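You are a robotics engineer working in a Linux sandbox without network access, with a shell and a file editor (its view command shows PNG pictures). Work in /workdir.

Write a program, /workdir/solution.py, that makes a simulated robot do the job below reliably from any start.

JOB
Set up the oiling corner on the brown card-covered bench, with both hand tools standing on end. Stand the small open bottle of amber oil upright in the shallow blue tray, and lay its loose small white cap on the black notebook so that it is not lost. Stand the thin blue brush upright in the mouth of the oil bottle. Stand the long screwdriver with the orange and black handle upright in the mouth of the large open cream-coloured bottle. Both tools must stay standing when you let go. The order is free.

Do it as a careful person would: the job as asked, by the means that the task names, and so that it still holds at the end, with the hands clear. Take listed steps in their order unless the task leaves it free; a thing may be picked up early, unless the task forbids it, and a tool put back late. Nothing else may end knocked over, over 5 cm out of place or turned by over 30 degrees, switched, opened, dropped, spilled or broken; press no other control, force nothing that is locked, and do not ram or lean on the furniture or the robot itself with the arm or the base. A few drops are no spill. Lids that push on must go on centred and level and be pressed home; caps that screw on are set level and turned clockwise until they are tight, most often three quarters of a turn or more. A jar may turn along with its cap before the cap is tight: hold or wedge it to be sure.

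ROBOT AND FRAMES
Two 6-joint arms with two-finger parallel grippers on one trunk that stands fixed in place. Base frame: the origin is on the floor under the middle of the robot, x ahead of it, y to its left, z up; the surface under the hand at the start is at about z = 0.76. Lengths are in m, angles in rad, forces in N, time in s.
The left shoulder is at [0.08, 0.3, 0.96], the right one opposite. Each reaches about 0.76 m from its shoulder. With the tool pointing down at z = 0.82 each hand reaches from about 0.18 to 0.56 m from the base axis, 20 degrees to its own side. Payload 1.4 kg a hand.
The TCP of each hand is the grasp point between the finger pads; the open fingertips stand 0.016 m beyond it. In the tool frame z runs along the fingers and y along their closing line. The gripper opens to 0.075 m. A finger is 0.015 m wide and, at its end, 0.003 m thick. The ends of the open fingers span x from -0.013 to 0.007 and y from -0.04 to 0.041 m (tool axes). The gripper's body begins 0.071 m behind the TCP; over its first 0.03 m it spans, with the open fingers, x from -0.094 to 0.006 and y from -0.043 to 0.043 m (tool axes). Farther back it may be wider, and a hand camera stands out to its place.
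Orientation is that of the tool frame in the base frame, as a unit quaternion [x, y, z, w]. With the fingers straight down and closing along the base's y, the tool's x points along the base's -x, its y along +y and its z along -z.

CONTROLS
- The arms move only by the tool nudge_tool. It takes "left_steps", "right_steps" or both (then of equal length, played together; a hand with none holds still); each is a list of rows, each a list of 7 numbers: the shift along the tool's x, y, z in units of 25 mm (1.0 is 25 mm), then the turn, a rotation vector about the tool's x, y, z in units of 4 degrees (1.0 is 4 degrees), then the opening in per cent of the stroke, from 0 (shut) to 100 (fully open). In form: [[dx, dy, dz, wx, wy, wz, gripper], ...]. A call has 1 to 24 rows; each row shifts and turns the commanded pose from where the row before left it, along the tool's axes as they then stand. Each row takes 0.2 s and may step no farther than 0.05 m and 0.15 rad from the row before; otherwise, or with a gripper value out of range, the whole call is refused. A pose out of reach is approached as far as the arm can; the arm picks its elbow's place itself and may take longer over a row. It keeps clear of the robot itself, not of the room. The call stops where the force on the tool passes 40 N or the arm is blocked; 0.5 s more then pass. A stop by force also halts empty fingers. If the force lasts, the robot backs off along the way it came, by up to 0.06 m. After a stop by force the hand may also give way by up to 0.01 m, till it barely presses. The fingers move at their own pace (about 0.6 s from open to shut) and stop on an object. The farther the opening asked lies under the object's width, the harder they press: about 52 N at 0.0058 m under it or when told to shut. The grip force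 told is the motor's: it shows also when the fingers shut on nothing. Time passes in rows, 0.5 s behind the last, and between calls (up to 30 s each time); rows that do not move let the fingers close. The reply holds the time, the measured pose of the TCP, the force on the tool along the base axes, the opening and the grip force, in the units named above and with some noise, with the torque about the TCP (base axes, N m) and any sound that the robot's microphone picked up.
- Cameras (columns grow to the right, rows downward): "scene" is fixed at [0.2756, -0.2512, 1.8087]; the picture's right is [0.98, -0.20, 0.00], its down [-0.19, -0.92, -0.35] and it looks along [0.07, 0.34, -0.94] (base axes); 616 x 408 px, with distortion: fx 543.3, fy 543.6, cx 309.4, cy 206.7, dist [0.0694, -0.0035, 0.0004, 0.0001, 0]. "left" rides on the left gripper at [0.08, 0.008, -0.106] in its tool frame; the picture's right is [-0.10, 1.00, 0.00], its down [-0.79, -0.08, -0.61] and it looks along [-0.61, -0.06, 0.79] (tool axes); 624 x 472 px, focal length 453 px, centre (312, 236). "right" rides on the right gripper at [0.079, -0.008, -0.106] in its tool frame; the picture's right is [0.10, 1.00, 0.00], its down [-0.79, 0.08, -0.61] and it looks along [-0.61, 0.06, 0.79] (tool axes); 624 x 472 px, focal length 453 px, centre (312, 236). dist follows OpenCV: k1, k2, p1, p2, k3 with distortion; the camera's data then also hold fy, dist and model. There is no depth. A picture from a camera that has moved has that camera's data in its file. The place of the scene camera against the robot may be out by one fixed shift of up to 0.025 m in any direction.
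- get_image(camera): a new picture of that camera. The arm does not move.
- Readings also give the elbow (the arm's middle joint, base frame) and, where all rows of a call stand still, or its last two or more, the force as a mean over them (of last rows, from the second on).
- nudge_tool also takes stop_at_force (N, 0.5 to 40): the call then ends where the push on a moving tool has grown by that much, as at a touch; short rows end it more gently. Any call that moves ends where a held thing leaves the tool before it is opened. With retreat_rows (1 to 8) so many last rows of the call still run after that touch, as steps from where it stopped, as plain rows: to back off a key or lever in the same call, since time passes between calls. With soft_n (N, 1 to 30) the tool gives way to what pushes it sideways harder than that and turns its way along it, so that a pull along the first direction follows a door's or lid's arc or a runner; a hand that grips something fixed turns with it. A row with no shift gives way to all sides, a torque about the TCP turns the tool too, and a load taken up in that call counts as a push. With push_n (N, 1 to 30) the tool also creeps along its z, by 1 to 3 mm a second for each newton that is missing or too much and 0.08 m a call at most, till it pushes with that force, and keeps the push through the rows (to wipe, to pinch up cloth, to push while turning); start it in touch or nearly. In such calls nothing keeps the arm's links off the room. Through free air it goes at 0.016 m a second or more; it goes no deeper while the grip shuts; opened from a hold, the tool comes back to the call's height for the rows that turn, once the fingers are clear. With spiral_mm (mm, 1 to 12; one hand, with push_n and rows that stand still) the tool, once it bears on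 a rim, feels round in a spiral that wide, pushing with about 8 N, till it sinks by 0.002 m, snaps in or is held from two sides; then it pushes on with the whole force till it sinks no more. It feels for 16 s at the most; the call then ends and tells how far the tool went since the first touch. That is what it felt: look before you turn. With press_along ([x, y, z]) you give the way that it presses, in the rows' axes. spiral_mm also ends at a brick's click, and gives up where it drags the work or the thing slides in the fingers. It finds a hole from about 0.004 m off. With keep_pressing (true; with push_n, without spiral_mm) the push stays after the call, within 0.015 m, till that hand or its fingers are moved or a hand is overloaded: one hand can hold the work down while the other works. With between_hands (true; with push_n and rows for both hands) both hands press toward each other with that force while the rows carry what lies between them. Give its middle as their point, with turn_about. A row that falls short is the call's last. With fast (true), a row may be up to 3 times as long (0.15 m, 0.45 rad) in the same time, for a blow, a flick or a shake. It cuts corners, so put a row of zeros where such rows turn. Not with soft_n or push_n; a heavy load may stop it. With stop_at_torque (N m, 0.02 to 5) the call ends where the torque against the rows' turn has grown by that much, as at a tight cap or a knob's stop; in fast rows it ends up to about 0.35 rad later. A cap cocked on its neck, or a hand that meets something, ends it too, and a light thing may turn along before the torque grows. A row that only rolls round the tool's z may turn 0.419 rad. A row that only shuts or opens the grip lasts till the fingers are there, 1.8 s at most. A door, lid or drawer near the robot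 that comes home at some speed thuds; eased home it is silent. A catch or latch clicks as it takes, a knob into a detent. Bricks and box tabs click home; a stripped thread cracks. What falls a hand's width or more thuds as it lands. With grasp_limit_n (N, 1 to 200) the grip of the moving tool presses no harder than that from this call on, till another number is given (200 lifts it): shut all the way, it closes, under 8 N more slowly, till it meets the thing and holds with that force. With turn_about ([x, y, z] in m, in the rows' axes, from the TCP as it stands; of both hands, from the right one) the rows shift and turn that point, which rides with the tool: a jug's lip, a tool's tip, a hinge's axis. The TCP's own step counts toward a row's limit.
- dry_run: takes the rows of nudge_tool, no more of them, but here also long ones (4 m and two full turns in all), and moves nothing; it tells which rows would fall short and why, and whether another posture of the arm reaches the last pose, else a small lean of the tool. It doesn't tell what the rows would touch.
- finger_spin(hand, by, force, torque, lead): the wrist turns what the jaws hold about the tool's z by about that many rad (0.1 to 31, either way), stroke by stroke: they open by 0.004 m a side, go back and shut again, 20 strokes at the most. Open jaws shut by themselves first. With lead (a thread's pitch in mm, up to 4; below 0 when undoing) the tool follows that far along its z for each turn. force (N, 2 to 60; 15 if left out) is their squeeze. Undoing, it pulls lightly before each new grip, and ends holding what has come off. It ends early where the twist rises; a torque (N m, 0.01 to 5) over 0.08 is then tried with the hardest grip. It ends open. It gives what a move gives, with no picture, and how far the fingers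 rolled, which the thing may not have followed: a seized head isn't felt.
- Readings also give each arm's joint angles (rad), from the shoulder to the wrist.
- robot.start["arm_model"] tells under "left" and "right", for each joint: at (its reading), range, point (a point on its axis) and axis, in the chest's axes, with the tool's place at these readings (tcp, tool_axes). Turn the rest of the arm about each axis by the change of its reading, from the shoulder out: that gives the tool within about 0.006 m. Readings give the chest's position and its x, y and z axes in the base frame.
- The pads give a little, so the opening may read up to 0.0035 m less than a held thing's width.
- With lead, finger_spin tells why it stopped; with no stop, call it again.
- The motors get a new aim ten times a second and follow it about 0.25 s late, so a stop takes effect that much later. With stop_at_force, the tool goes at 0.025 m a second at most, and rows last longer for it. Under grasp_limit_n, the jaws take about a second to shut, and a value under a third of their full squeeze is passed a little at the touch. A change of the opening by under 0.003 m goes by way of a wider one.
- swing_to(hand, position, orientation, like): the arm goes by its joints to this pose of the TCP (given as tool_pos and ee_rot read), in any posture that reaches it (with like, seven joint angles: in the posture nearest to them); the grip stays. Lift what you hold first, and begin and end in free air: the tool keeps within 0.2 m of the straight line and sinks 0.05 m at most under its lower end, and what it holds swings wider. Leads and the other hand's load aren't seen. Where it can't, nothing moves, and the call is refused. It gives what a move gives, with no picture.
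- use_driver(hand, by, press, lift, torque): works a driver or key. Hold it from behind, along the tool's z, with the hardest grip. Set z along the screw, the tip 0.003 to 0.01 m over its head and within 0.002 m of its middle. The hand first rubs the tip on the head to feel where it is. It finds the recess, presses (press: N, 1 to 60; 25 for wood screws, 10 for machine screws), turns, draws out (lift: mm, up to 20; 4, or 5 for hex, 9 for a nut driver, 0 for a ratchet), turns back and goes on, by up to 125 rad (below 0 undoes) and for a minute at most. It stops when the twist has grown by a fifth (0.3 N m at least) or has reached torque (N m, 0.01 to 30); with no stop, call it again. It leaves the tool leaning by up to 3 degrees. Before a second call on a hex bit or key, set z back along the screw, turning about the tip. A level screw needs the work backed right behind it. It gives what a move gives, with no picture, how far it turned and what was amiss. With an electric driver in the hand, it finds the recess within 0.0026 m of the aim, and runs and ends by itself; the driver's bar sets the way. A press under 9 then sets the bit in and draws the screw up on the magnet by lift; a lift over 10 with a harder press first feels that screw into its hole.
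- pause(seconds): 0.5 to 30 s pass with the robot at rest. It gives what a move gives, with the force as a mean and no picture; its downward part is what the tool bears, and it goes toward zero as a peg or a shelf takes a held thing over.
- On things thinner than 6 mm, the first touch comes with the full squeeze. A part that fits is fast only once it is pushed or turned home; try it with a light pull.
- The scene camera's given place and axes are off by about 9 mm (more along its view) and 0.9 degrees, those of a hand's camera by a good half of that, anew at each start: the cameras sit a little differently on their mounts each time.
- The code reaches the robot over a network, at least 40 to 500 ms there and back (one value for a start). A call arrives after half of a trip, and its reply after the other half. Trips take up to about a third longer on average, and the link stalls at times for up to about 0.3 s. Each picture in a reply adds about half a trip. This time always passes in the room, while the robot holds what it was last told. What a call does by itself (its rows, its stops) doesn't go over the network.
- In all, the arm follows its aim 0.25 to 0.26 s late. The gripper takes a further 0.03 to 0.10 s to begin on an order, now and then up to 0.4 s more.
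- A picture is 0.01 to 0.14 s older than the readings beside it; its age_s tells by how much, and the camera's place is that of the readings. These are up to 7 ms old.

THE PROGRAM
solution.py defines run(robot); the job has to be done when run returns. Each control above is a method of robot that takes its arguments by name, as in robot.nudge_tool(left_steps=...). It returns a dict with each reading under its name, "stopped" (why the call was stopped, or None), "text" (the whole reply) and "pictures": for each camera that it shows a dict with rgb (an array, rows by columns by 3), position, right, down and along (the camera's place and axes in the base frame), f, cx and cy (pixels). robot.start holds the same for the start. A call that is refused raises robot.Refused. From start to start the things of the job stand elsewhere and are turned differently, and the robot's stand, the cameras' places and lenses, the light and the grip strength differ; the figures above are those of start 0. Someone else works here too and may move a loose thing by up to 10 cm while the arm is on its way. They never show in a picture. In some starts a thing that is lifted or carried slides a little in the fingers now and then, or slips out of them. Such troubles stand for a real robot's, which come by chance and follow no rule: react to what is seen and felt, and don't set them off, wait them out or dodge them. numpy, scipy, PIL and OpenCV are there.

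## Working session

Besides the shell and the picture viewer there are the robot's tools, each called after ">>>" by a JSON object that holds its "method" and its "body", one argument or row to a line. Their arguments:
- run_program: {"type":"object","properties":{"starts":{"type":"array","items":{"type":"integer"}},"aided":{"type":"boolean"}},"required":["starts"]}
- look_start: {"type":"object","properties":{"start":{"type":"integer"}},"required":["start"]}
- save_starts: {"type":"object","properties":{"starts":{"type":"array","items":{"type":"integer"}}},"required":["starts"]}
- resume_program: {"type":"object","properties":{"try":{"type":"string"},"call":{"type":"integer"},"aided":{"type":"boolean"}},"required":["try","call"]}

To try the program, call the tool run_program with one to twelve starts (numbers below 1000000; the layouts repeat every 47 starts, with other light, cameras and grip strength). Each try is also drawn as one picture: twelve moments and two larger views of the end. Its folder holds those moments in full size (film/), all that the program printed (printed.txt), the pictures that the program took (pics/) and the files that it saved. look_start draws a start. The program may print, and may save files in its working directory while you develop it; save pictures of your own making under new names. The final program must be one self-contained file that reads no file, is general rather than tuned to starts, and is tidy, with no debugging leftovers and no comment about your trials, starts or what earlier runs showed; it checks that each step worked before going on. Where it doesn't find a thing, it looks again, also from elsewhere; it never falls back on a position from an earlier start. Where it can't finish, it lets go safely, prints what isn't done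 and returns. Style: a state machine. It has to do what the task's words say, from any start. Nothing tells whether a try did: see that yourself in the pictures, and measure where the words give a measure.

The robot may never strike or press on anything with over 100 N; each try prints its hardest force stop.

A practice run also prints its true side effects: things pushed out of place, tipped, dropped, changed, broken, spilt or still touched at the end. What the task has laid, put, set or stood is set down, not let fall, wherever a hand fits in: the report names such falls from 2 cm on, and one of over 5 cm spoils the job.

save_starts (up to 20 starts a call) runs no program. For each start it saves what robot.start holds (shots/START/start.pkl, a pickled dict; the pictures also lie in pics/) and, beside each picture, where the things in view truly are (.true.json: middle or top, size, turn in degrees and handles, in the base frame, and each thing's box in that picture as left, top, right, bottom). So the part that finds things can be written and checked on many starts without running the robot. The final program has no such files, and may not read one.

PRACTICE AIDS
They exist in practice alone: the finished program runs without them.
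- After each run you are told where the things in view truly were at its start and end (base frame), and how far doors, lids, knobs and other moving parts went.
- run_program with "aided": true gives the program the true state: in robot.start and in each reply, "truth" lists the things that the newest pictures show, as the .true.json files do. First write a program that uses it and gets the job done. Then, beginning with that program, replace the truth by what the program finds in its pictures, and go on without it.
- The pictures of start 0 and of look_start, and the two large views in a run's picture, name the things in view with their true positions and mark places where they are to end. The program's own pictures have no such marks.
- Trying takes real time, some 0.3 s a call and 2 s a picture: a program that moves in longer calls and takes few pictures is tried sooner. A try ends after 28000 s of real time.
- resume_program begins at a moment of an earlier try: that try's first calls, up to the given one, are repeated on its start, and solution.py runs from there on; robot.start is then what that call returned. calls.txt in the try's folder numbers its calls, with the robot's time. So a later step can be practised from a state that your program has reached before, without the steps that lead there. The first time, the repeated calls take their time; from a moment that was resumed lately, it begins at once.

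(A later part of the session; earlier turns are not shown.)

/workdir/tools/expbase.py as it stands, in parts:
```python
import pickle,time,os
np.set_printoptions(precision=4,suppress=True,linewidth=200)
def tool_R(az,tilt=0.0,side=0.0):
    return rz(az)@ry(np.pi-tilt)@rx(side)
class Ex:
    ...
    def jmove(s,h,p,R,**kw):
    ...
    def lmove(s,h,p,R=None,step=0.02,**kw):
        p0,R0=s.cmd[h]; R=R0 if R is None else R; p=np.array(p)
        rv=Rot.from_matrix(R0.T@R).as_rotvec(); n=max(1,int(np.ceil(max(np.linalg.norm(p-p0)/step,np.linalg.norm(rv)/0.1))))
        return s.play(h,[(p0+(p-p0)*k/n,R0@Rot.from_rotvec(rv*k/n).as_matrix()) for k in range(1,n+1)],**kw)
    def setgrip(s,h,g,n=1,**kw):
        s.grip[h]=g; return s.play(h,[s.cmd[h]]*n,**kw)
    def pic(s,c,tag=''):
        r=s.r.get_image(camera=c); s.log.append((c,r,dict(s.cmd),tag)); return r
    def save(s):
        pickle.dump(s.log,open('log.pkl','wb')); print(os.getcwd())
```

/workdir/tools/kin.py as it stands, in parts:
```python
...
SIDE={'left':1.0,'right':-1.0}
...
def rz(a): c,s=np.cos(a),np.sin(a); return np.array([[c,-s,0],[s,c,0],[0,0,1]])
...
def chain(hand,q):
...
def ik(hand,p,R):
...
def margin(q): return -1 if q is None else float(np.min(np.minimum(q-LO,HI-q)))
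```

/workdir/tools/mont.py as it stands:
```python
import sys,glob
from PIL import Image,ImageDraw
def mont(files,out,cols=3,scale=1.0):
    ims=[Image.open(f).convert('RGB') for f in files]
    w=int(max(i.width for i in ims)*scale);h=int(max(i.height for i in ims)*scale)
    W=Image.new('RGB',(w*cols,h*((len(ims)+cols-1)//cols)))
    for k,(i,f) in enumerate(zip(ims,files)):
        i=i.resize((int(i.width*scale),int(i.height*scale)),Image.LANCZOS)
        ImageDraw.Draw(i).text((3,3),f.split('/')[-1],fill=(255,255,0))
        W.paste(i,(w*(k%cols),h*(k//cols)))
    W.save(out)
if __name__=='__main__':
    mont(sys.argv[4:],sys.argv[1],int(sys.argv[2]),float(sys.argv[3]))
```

View /workdir/viz/a.png

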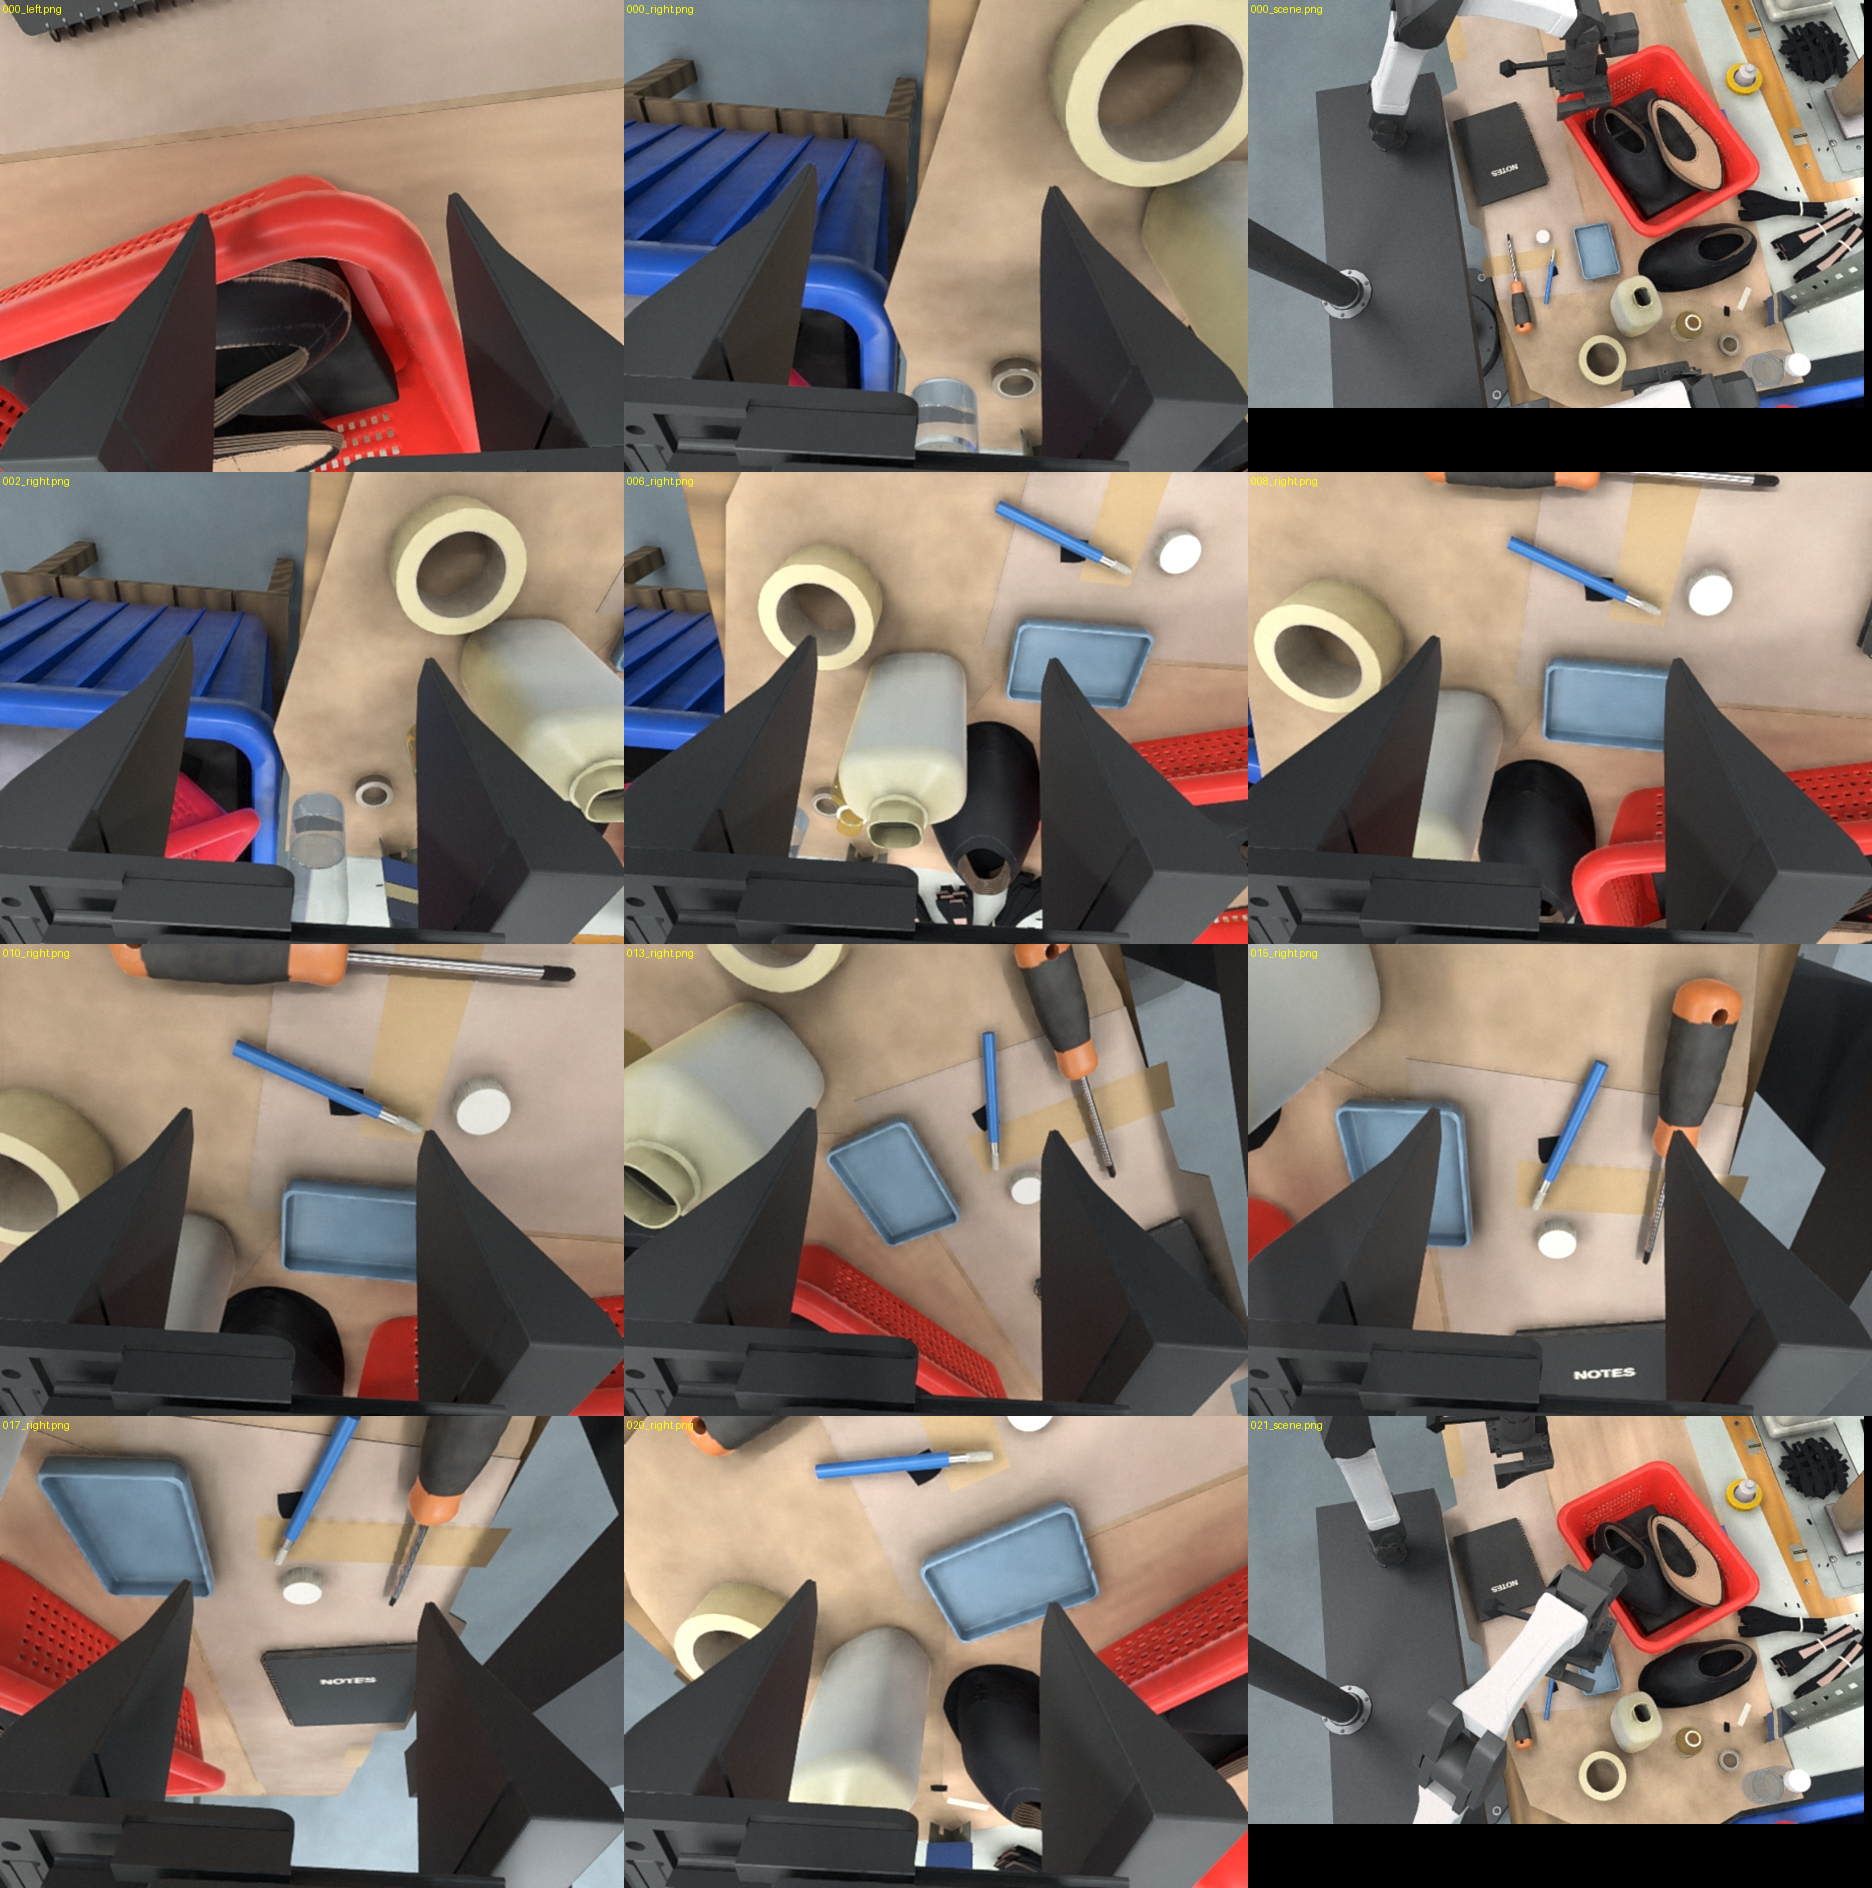

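```bash
cd /workdir; cat > tools/ov.py <<'E'
import sys,pickle,cv2,numpy as np
sys.path.insert(0,'/workdir/tools')
from kin import *
def camR(p): 
    M=np.stack([p['right'],p['down'],p['along']],1); u,_,v=np.linalg.svd(M); return u@v
def proj(p,X,pos=None,R=None):
    R=camR(p) if R is None else R; pos=np.array(p['position']) if pos is None else pos
    c=(np.atleast_2d(X)-pos)@R; x=c[:,:2]/c[:,2:]
    if 'dist' in p:
        k=p['dist']; r2=(x**2).sum(1,keepdims=True); x=x*(1+k[0]*r2+k[1]*r2**2)
    return x*[p['f'],p.get('fy',p['f'])]+[p['cx'],p['cy']]
def circ(c,r,z): a=np.linspace(0,2*np.pi,40); return np.stack([c[0]+r*np.cos(a),c[1]+r*np.sin(a),0*a+z],1)
def rect(c,sx,sy,yaw,z): return np.array([[sx*a/2,sy*b/2,0] for a,b in[(1,1),(1,-1),(-1,-1),(-1,1),(1,1)]])@rz(np.radians(yaw)).T+[c[0],c[1],z]
def curves(things):
    out=[]
    for t in things:
        n=t['name']
        if 'size' not in t: continue
        c,s,z=t['centre'],t['size'],t['foot_top_z']
        if n in('lid','masking tape roll'): out.append(circ(c,s[0]/2,z[1]))
        elif n=='small oil bottle': out+= [circ(c,0.013,z[1]),circ(c,s[0]/2,z[0])]
        elif n in('bobbin tray','tally book'): out.append(rect(c,s[0],s[1],t['yaw'],z[1]))
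        elif n=='large glue bottle': out+=[rect(c,s[0],s[1],t['yaw'],z[0]),rect(c,0.036,0.03,t['yaw'],z[1])]
        elif n in('small lint brush','cross screwdriver'): out.append(rect(c,s[0],s[1],t['yaw'],c[2]))
    return out
def draw(p,things,pos=None,R=None):
    im=np.ascontiguousarray(p['rgb'][:,:,::-1])
    for c in curves(things):
        RR=camR(p) if R is None else R
        if (((c-(p['position'] if pos is None else pos))@RR)[:,2]<0.01).any(): continue
        cv2.polylines(im,[np.round((proj(p,c,pos,R)-0.5)*16).astype(np.int32)],False,(0,255,0),1,cv2.LINE_AA,4)
    return im
def grid(ims,cols=3):
    h=max(i.shape[0] for i in ims); w=max(i.shape[1] for i in ims)
    W=np.zeros((h*((len(ims)+cols-1)//cols),w*cols,3),np.uint8)
    for k,i in enumerate(ims): W[h*(k//cols):h*(k//cols)+i.shape[0],w*(k%cols):w*(k%cols)+i.shape[1]]=i
    return W
if __name__=='__main__':
    log=pickle.load(open(sys.argv[1]+'/log.pkl','rb'))
    things=log[0][1]['truth']; things=things['things'] if isinstance(things,dict) else things
    cv2.imwrite('viz/a.png',grid([draw(l[1]['pictures'][l[0]],things) for l in log[2:8]]))
E
python3 - <<'E'
import pickle
log=pickle.load(open('/workdir/runs/004_start0/log.pkl','rb'))
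print(type(log[0][1]['truth']), str(log[0][1]['truth'])[:300]); print(str(log[2][1]['truth'])[:1500])
E
python3 tools/ov.py runs/004_start0
```

```text
<class 'list'> [{'name': 'small oil bottle', 'centre': [0.551, -0.172, 0.809], 'size': [0.052, 0.052, 0.098], 'yaw': -110.0, 'tilt': 0, 'foot_top_z': [0.76, 0.858]}, {'name': 'bobbin tray', 'centre': [0.42, 0.01, 0.769], 'size': [0.11, 0.075, 0.016], 'yaw': 90.0, 'tilt': 0, 'foot_top_z': [0.761, 0.777]}, {'name': 
[{'name': 'small oil bottle', 'centre': [0.551, -0.172, 0.809], 'size': [0.052, 0.052, 0.098], 'yaw': -110.0, 'tilt': 0, 'foot_top_z': [0.76, 0.858]}, {'name': 'bobbin tray', 'centre': [0.42, 0.01, 0.769], 'size': [0.11, 0.075, 0.016], 'yaw': 90.0, 'tilt': 0, 'foot_top_z': [0.761, 0.777]}, {'name': 'small lint brush', 'centre': [0.319, -0.022, 0.767], 'size': [0.111, 0.009, 0.009], 'yaw': 71.0, 'tilt': 2, 'foot_top_z': [0.76, 0.774]}, {'name': 'cross screwdriver', 'centre': [0.25, -0.02, 0.777], 'size': [0.204, 0.034, 0.031], 'yaw': 90.0, 'tilt': 2, 'foot_top_z': [0.759, 0.795], 'handles': [[0.25, -0.077, 0.775]]}, {'name': 'large glue bottle', 'centre': [0.458, -0.124, 0.846], 'size': [0.088, 0.07, 0.172], 'yaw': 98.0, 'tilt': 0, 'foot_top_z': [0.76, 0.932]}, {'name': 'lid', 'centre': [0.32, 0.06, 0.768], 'size': [0.028, 0.028, 0.014], 'yaw': 90.0, 'tilt': 0, 'foot_top_z': [0.761, 0.775]}, {'name': 'tally book', 'centre': [0.267, 0.268, 0.768], 'size': [0.155, 0.21, 0.013], 'yaw': -172.0, 'tilt': 0, 'foot_top_z': [0.761, 0.774]}, {'name': 'masking tape roll', 'centre': [0.382, -0.2, 0.782], 'size': [0.086, 0.086, 0.045], 'yaw': 90.0, 'tilt': 0, 'foot_top_z': [0.76, 0.805]}, {'name': 'strap snippet', 'centre': [0.328, -0.012, 0.762], 'corners': [[0.319, -0.004, 0.762], [0.322, -0.023, 0.762], [0.336, -0.021, 0.762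], [0.333, -0.002, 0.762]], 'top_z': 0.762, 'own_corners': [[0.336, -0.021, 0.762], [0.333, -0.002, 0.762], [0.319, -0.004, 0.762], [0.322, -0.023, 0.762]], 'lies_op
```

View /workdir/viz/a.png

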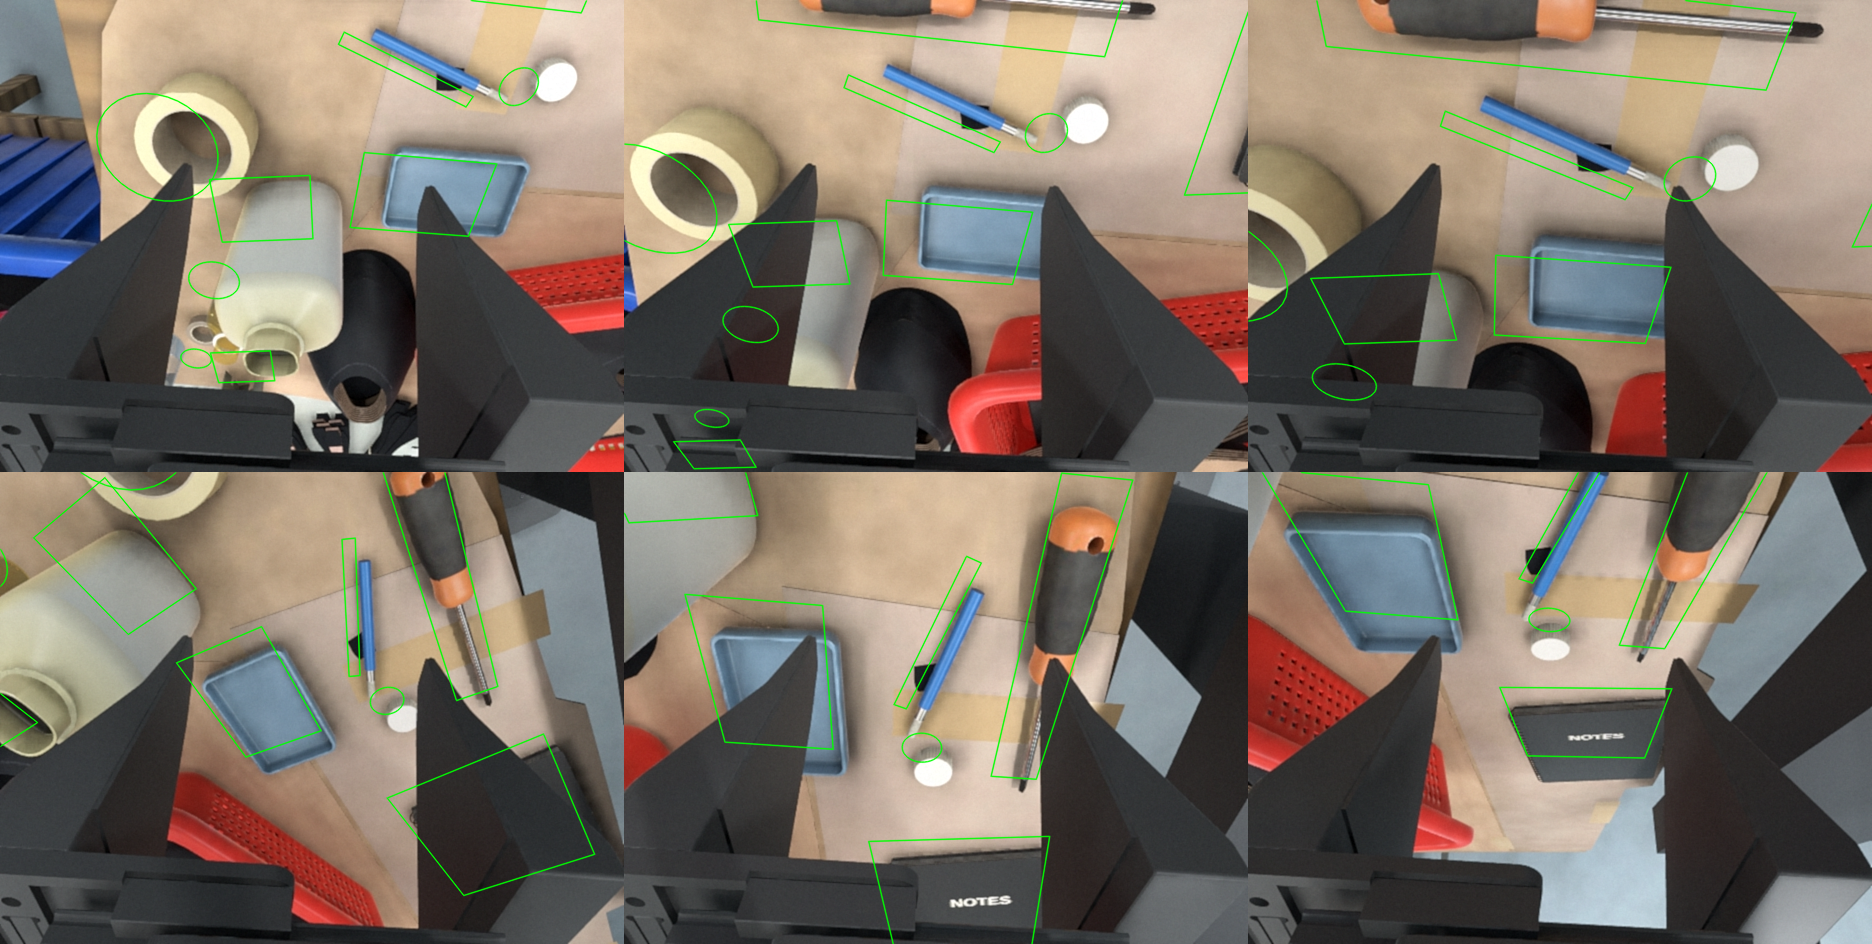

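```bash
cd /workdir; cat > tools/expcol.py <<'E'
CAM={'left':(np.array([0.08,0.008,-0.106]),),'right':(np.array([0.079,-0.008,-0.106]),)}
def cam_in_tool(h):
    s=SIDE[h]; M=np.array([[-0.10*s,1,0],[-0.79,-0.08*s,-0.61],[-0.61,-0.06*s,0.79]]).T
    u,_,v=np.linalg.svd(M); return CAM[h][0],u@v
HS=np.array([[x,y,z,r] for x,z,r,ys in [(-0.003,0.008,0.01,(-.04,.04)),(-0.01,-0.02,0.018,(-.042,.042)),(-0.02,-0.05,0.028,(-.045,.045)),(-0.015,-0.088,0.025,(-.04,0,.04)),(-0.07,-0.088,0.028,(-.04,0,.04)),(-0.044,-0.13,0.04,(0,)),(0.08,-0.108,0.022,(0,)),(0.04,-0.11,0.012,(0,))] for y in ys])
def spheres(h,q):
    p,R,pts,ax=chain(h,q)
    S=[np.c_[p+HS[:,:3]@R.T,HS[:,3]]]
    b,sh,el,w1,w2,_=pts
    S.append([[*w2,0.045],[*(w2-ax[4]*0.045),0.04],[*w1,0.045]]+[[*(el+(w1-el)*t),0.05] for t in (0,.25,.5,.75)]+[[*(sh+(el-sh)*t),0.05] for t in (.5,.75)])
    return np.vstack(S)
def boxes(truth):
    B=[((0.06,0,0.885),(0.2,0.8,0.04),0),((0.5,0,0.66),(2,2,0.2),0),((0,0,1.4),(0.07,0.07,1),0)]
    tray=[t for t in truth if t['name']=='bobbin tray'][0]['centre']
    for t in truth:
        if 'size' in t: B.append((t['centre'],t['size'],np.radians(t['yaw'])))
    B.append(((tray[0]+0.157,tray[1]+0.186,0.814),(0.36,0.28,0.107),np.radians(108)))
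    B.append(((tray[0]+0.27,tray[1]-0.33,0.86),(0.07,0.07,0.2),0)); B.append(((tray[0]+0.33,tray[1]-0.19,1.2),(0.08,0.08,0.9),0))
    return B
def clear(S,B):
    best=1
    for c,s,yaw in B:
        d=np.abs((S[:,:3]-c)@rz(yaw))-np.array(s)/2
        best=min(best,(np.linalg.norm(np.maximum(d,0),axis=1)+np.minimum(d.max(1),0)-S[:,3]).min())
    return best
def pix(h,p,R,X):
    c,M=cam_in_tool(h); v=((np.atleast_2d(X)-p)@R-c)@M
    return v[:,:2]/np.maximum(v[:,2:],1e-3)*453+[312,236],v[:,2]
def free_px(u,m=30):
    x,y=u[:,0],u[:,1]
    return (x>m)&(x<624-m)&(y>m)&((y<190-m)|((x>190+m)&(x<425-m)&(y<390-m)))
def path_ok(h,q0,q1,B,m=0.02):
    return all(clear(spheres(h,q0+(q1-q0)*t),B)>m for t in np.linspace(0,1,15))
E
cat > tools/e2.py <<'E'
def tour(e,h,B,targets,n,rng,dmax=0.4,tilt=50):
    got=0
    for it in range(200000):
        if got>=n: break
        p=rng.uniform([0.22,-0.4,0.8],[0.62,0.35,1.1]); R=tool_R(rng.uniform(-2.2,2.2),np.radians(rng.uniform(-25,tilt)),np.radians(rng.uniform(-25,25)))
        u,z=pix(h,p,R,targets)
        if not(free_px(u).all() and z.max()<dmax and z.min()>0.08): continue
        q=ik(h,p,R)
        if margin(q)<0.1 or not path_ok(h,ik(h,*e.cmd[h]),q,B,0.025): continue
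        if not e.jmove(h,p,R): raise SystemExit
        e.last=e.r.pause(seconds=0.5)
        r=e.pic(h,dict(e.last)); got+=1
def run(robot):
    e=Ex(robot); d=np.radians; T={t['name']:t for t in robot.start['truth'] if 'size' in t}; B=boxes(robot.start['truth']); rng=np.random.default_rng(0)
    tr=np.array(T['bobbin tray']['centre']); targets=np.array([tr+[a*0.037,b*0.055,0] for a in(-1,1) for b in(-1,1)]+[T['lid']['centre']])
    try:
        e.lmove('right',[0.36,-0.3,1.0]); e.lmove('left',[0.3,0.3,1.0]); e.jmove('left',[0.25,0.5,1.0],tool_R(0.8))
        tour(e,'right',B,targets,26,rng)
        o=np.array(T['small oil bottle']['centre']); g=np.array(T['large glue bottle']['centre'])
        tour(e,'right',B,np.array([o+[0,0,0.05],o-[0,0,0.05]]),4,rng,0.3,70)
        tour(e,'right',B,np.array([g+[0,0,0.086],g]),4,rng,0.25,70)
        for g_ in (100,66,33,0): e.setgrip('right',g_); e.pic('right',dict(e.last))
        e.setgrip('right',100)
        e.jmove('right',[0.36,-0.3,1.05],tool_R(0,0.3)); e.jmove('right',[0.25,-0.5,1.0],tool_R(-0.8))
        e.pic('scene',dict(e.last))
        e.jmove('left',[0.3,0.3,1.0],tool_R(0))
        tour(e,'left',B,targets,20,rng)
        for g_ in (100,66,33,0): e.setgrip('left',g_); e.pic('left',dict(e.last))
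    finally: e.save()
E
sed -i 's/^            print(.t.,s.last/            if s.last["stopped"] or VERB: print("t",s.last/; s/^np.set_printoptions/VERB=False\nnp.set_printoptions/' tools/expbase.py
cat tools/kin.py tools/expbase.py tools/expcol.py tools/e2.py > solution.py; grep -n VERB solution.py | cut -c1-120
```

```text
39:VERB=False
59:            if s.last["stopped"] or VERB: print("t",s.last['time'],h,'cmd',part[-1][0],'err',p-part[-1][0],np.degrees
```

>>> {"method": "run_program", "body": {
  "starts": [0],
  "aided": true
}}

```text
start 0: the program ran to its end; ended at 248 s after 174 calls; force stops 0; side effects: none; picture: runs/005_start0/film.png
truly, at the start (base frame, m): small oil bottle middle [0.551, -0.172, 0.809], turned -110.0 degrees; bobbin tray middle [0.42, 0.01, 0.769], turned 90.0 degrees; small lint brush middle [0.319, -0.022, 0.767], turned 71.0 degrees; cross screwdriver middle [0.25, -0.02, 0.777], turned 90.0 degrees; large glue bottle middle [0.458, -0.124, 0.846], turned 98.0 degrees; lid middle [0.32, 0.06, 0.768], turned 90.0 degrees; tally book middle [0.267, 0.268, 0.768], turned -172.0 degrees; masking tape roll middle [0.382, -0.2, 0.782], turned 90.0 degrees; shoe upper middle [0.528, 0.211, 0.829], its own corners [[0.536, 0.293, 0.813], [0.472, 0.272, 0.814], [0.517, 0.112, 0.813], [0.594, 0.137, 0.811]], 100% lying open; shoe upper middle [0.527, 0.211, 0.826], its own corners [[0.536, 0.293, 0.811], [0.472, 0.272, 0.81], [0.517, 0.112, 0.81], [0.593, 0.137, 0.809]], 100% lying open; shoe upper middle [0.527, 0.211, 0.824], its own corners [[0.536, 0.293, 0.807], [0.472, 0.272, 0.808], [0.517, 0.112, 0.807], [0.593, 0.137, 0.807]], 100% lying open; shoe upper middle [0.527, 0.211, 0.821], its own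 corners [[0.536, 0.293, 0.805], [0.472, 0.272, 0.805], [0.517, 0.112, 0.804], [0.593, 0.137, 0.804]], 100% lying open; shoe upper middle [0.528, 0.211, 0.818], its own corners [[0.536, 0.293, 0.802], [0.472, 0.272, 0.802], [0.518, 0.112, 0.802], [0.593, 0.137, 0.802]], 100% lying open; shoe upper middle [0.528, 0.211, 0.816], its own corners [[0.536, 0.293, 0.8], [0.473, 0.272, 0.8], [0.518, 0.112, 0.8], [0.593, 0.137, 0.8]], 100% lying open; red basket middle [0.577, 0.196, 0.814], turned 108.0 degrees; black insole board pack middle [0.577, 0.196, 0.782], turned 108.0 degrees
truly, at the end (base frame, m): small oil bottle middle [0.551, -0.172, 0.809], turned -110.0 degrees; bobbin tray middle [0.42, 0.01, 0.769], turned 90.0 degrees; small lint brush middle [0.319, -0.022, 0.767], turned 71.0 degrees; cross screwdriver middle [0.25, -0.02, 0.777], turned 90.0 degrees; large glue bottle middle [0.458, -0.124, 0.846], turned 98.0 degrees; lid middle [0.32, 0.06, 0.768], turned 90.0 degrees; tally book middle [0.267, 0.268, 0.768], turned -172.0 degrees; strap snippet middle [0.328, -0.012, 0.762], its own corners [[0.336, -0.021, 0.762], [0.333, -0.002, 0.762], [0.319, -0.004, 0.762], [0.322, -0.023, 0.762]], 100% lying open; masking tape roll middle [0.382, -0.2, 0.782], turned 90.0 degrees; shoe upper middle [0.528, 0.211, 0.829], its own corners [[0.536, 0.293, 0.813], [0.472, 0.272, 0.814], [0.517, 0.112, 0.813], [0.594, 0.137, 0.811]], 100% lying open; shoe upper middle [0.527, 0.211, 0.826], its own corners [[0.536, 0.293, 0.811], [0.472, 0.272, 0.81], [0.517, 0.112, 0.81], [0.593, 0.137, 0.809]], 100% lying open; shoe upper middle [0.527, 0.211, 0.824], its own corners [[0.536, 0.293, 0.807], [0.472, 0.272, 0.808], [0.517, 0.112, 0.807], [0.593, 0.137, 0.807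]], 100% lying open; shoe upper middle [0.527, 0.211, 0.821], its own corners [[0.536, 0.293, 0.805], [0.472, 0.272, 0.805], [0.517, 0.112, 0.804], [0.593, 0.137, 0.804]], 100% lying open; shoe upper middle [0.528, 0.211, 0.818], its own corners [[0.536, 0.293, 0.802], [0.472, 0.272, 0.802], [0.518, 0.112, 0.802], [0.593, 0.137, 0.802]], 100% lying open; shoe upper middle [0.528, 0.211, 0.816], its own corners [[0.536, 0.293, 0.8], [0.473, 0.272, 0.8], [0.518, 0.112, 0.8], [0.593, 0.137, 0.8]], 100% lying open; shoe upper middle [0.642, -0.039, 0.802], its own corners [[0.719, -0.064, 0.776], [0.711, 0.004, 0.777], [0.546, -0.008, 0.789], [0.556, -0.089, 0.786]], 98% lying open
/workdir/runs/005_start0
```

```bash
cd /workdir; ls runs/005_start0/pics/*.png | wc -l; F=($(ls runs/005_start0/pics/*_right.png)); echo ${#F[@]}; python3 tools/mont.py viz/a.png 3 1 ${F[@]:27:8} ${F[38]}
```

```text
62
35
```

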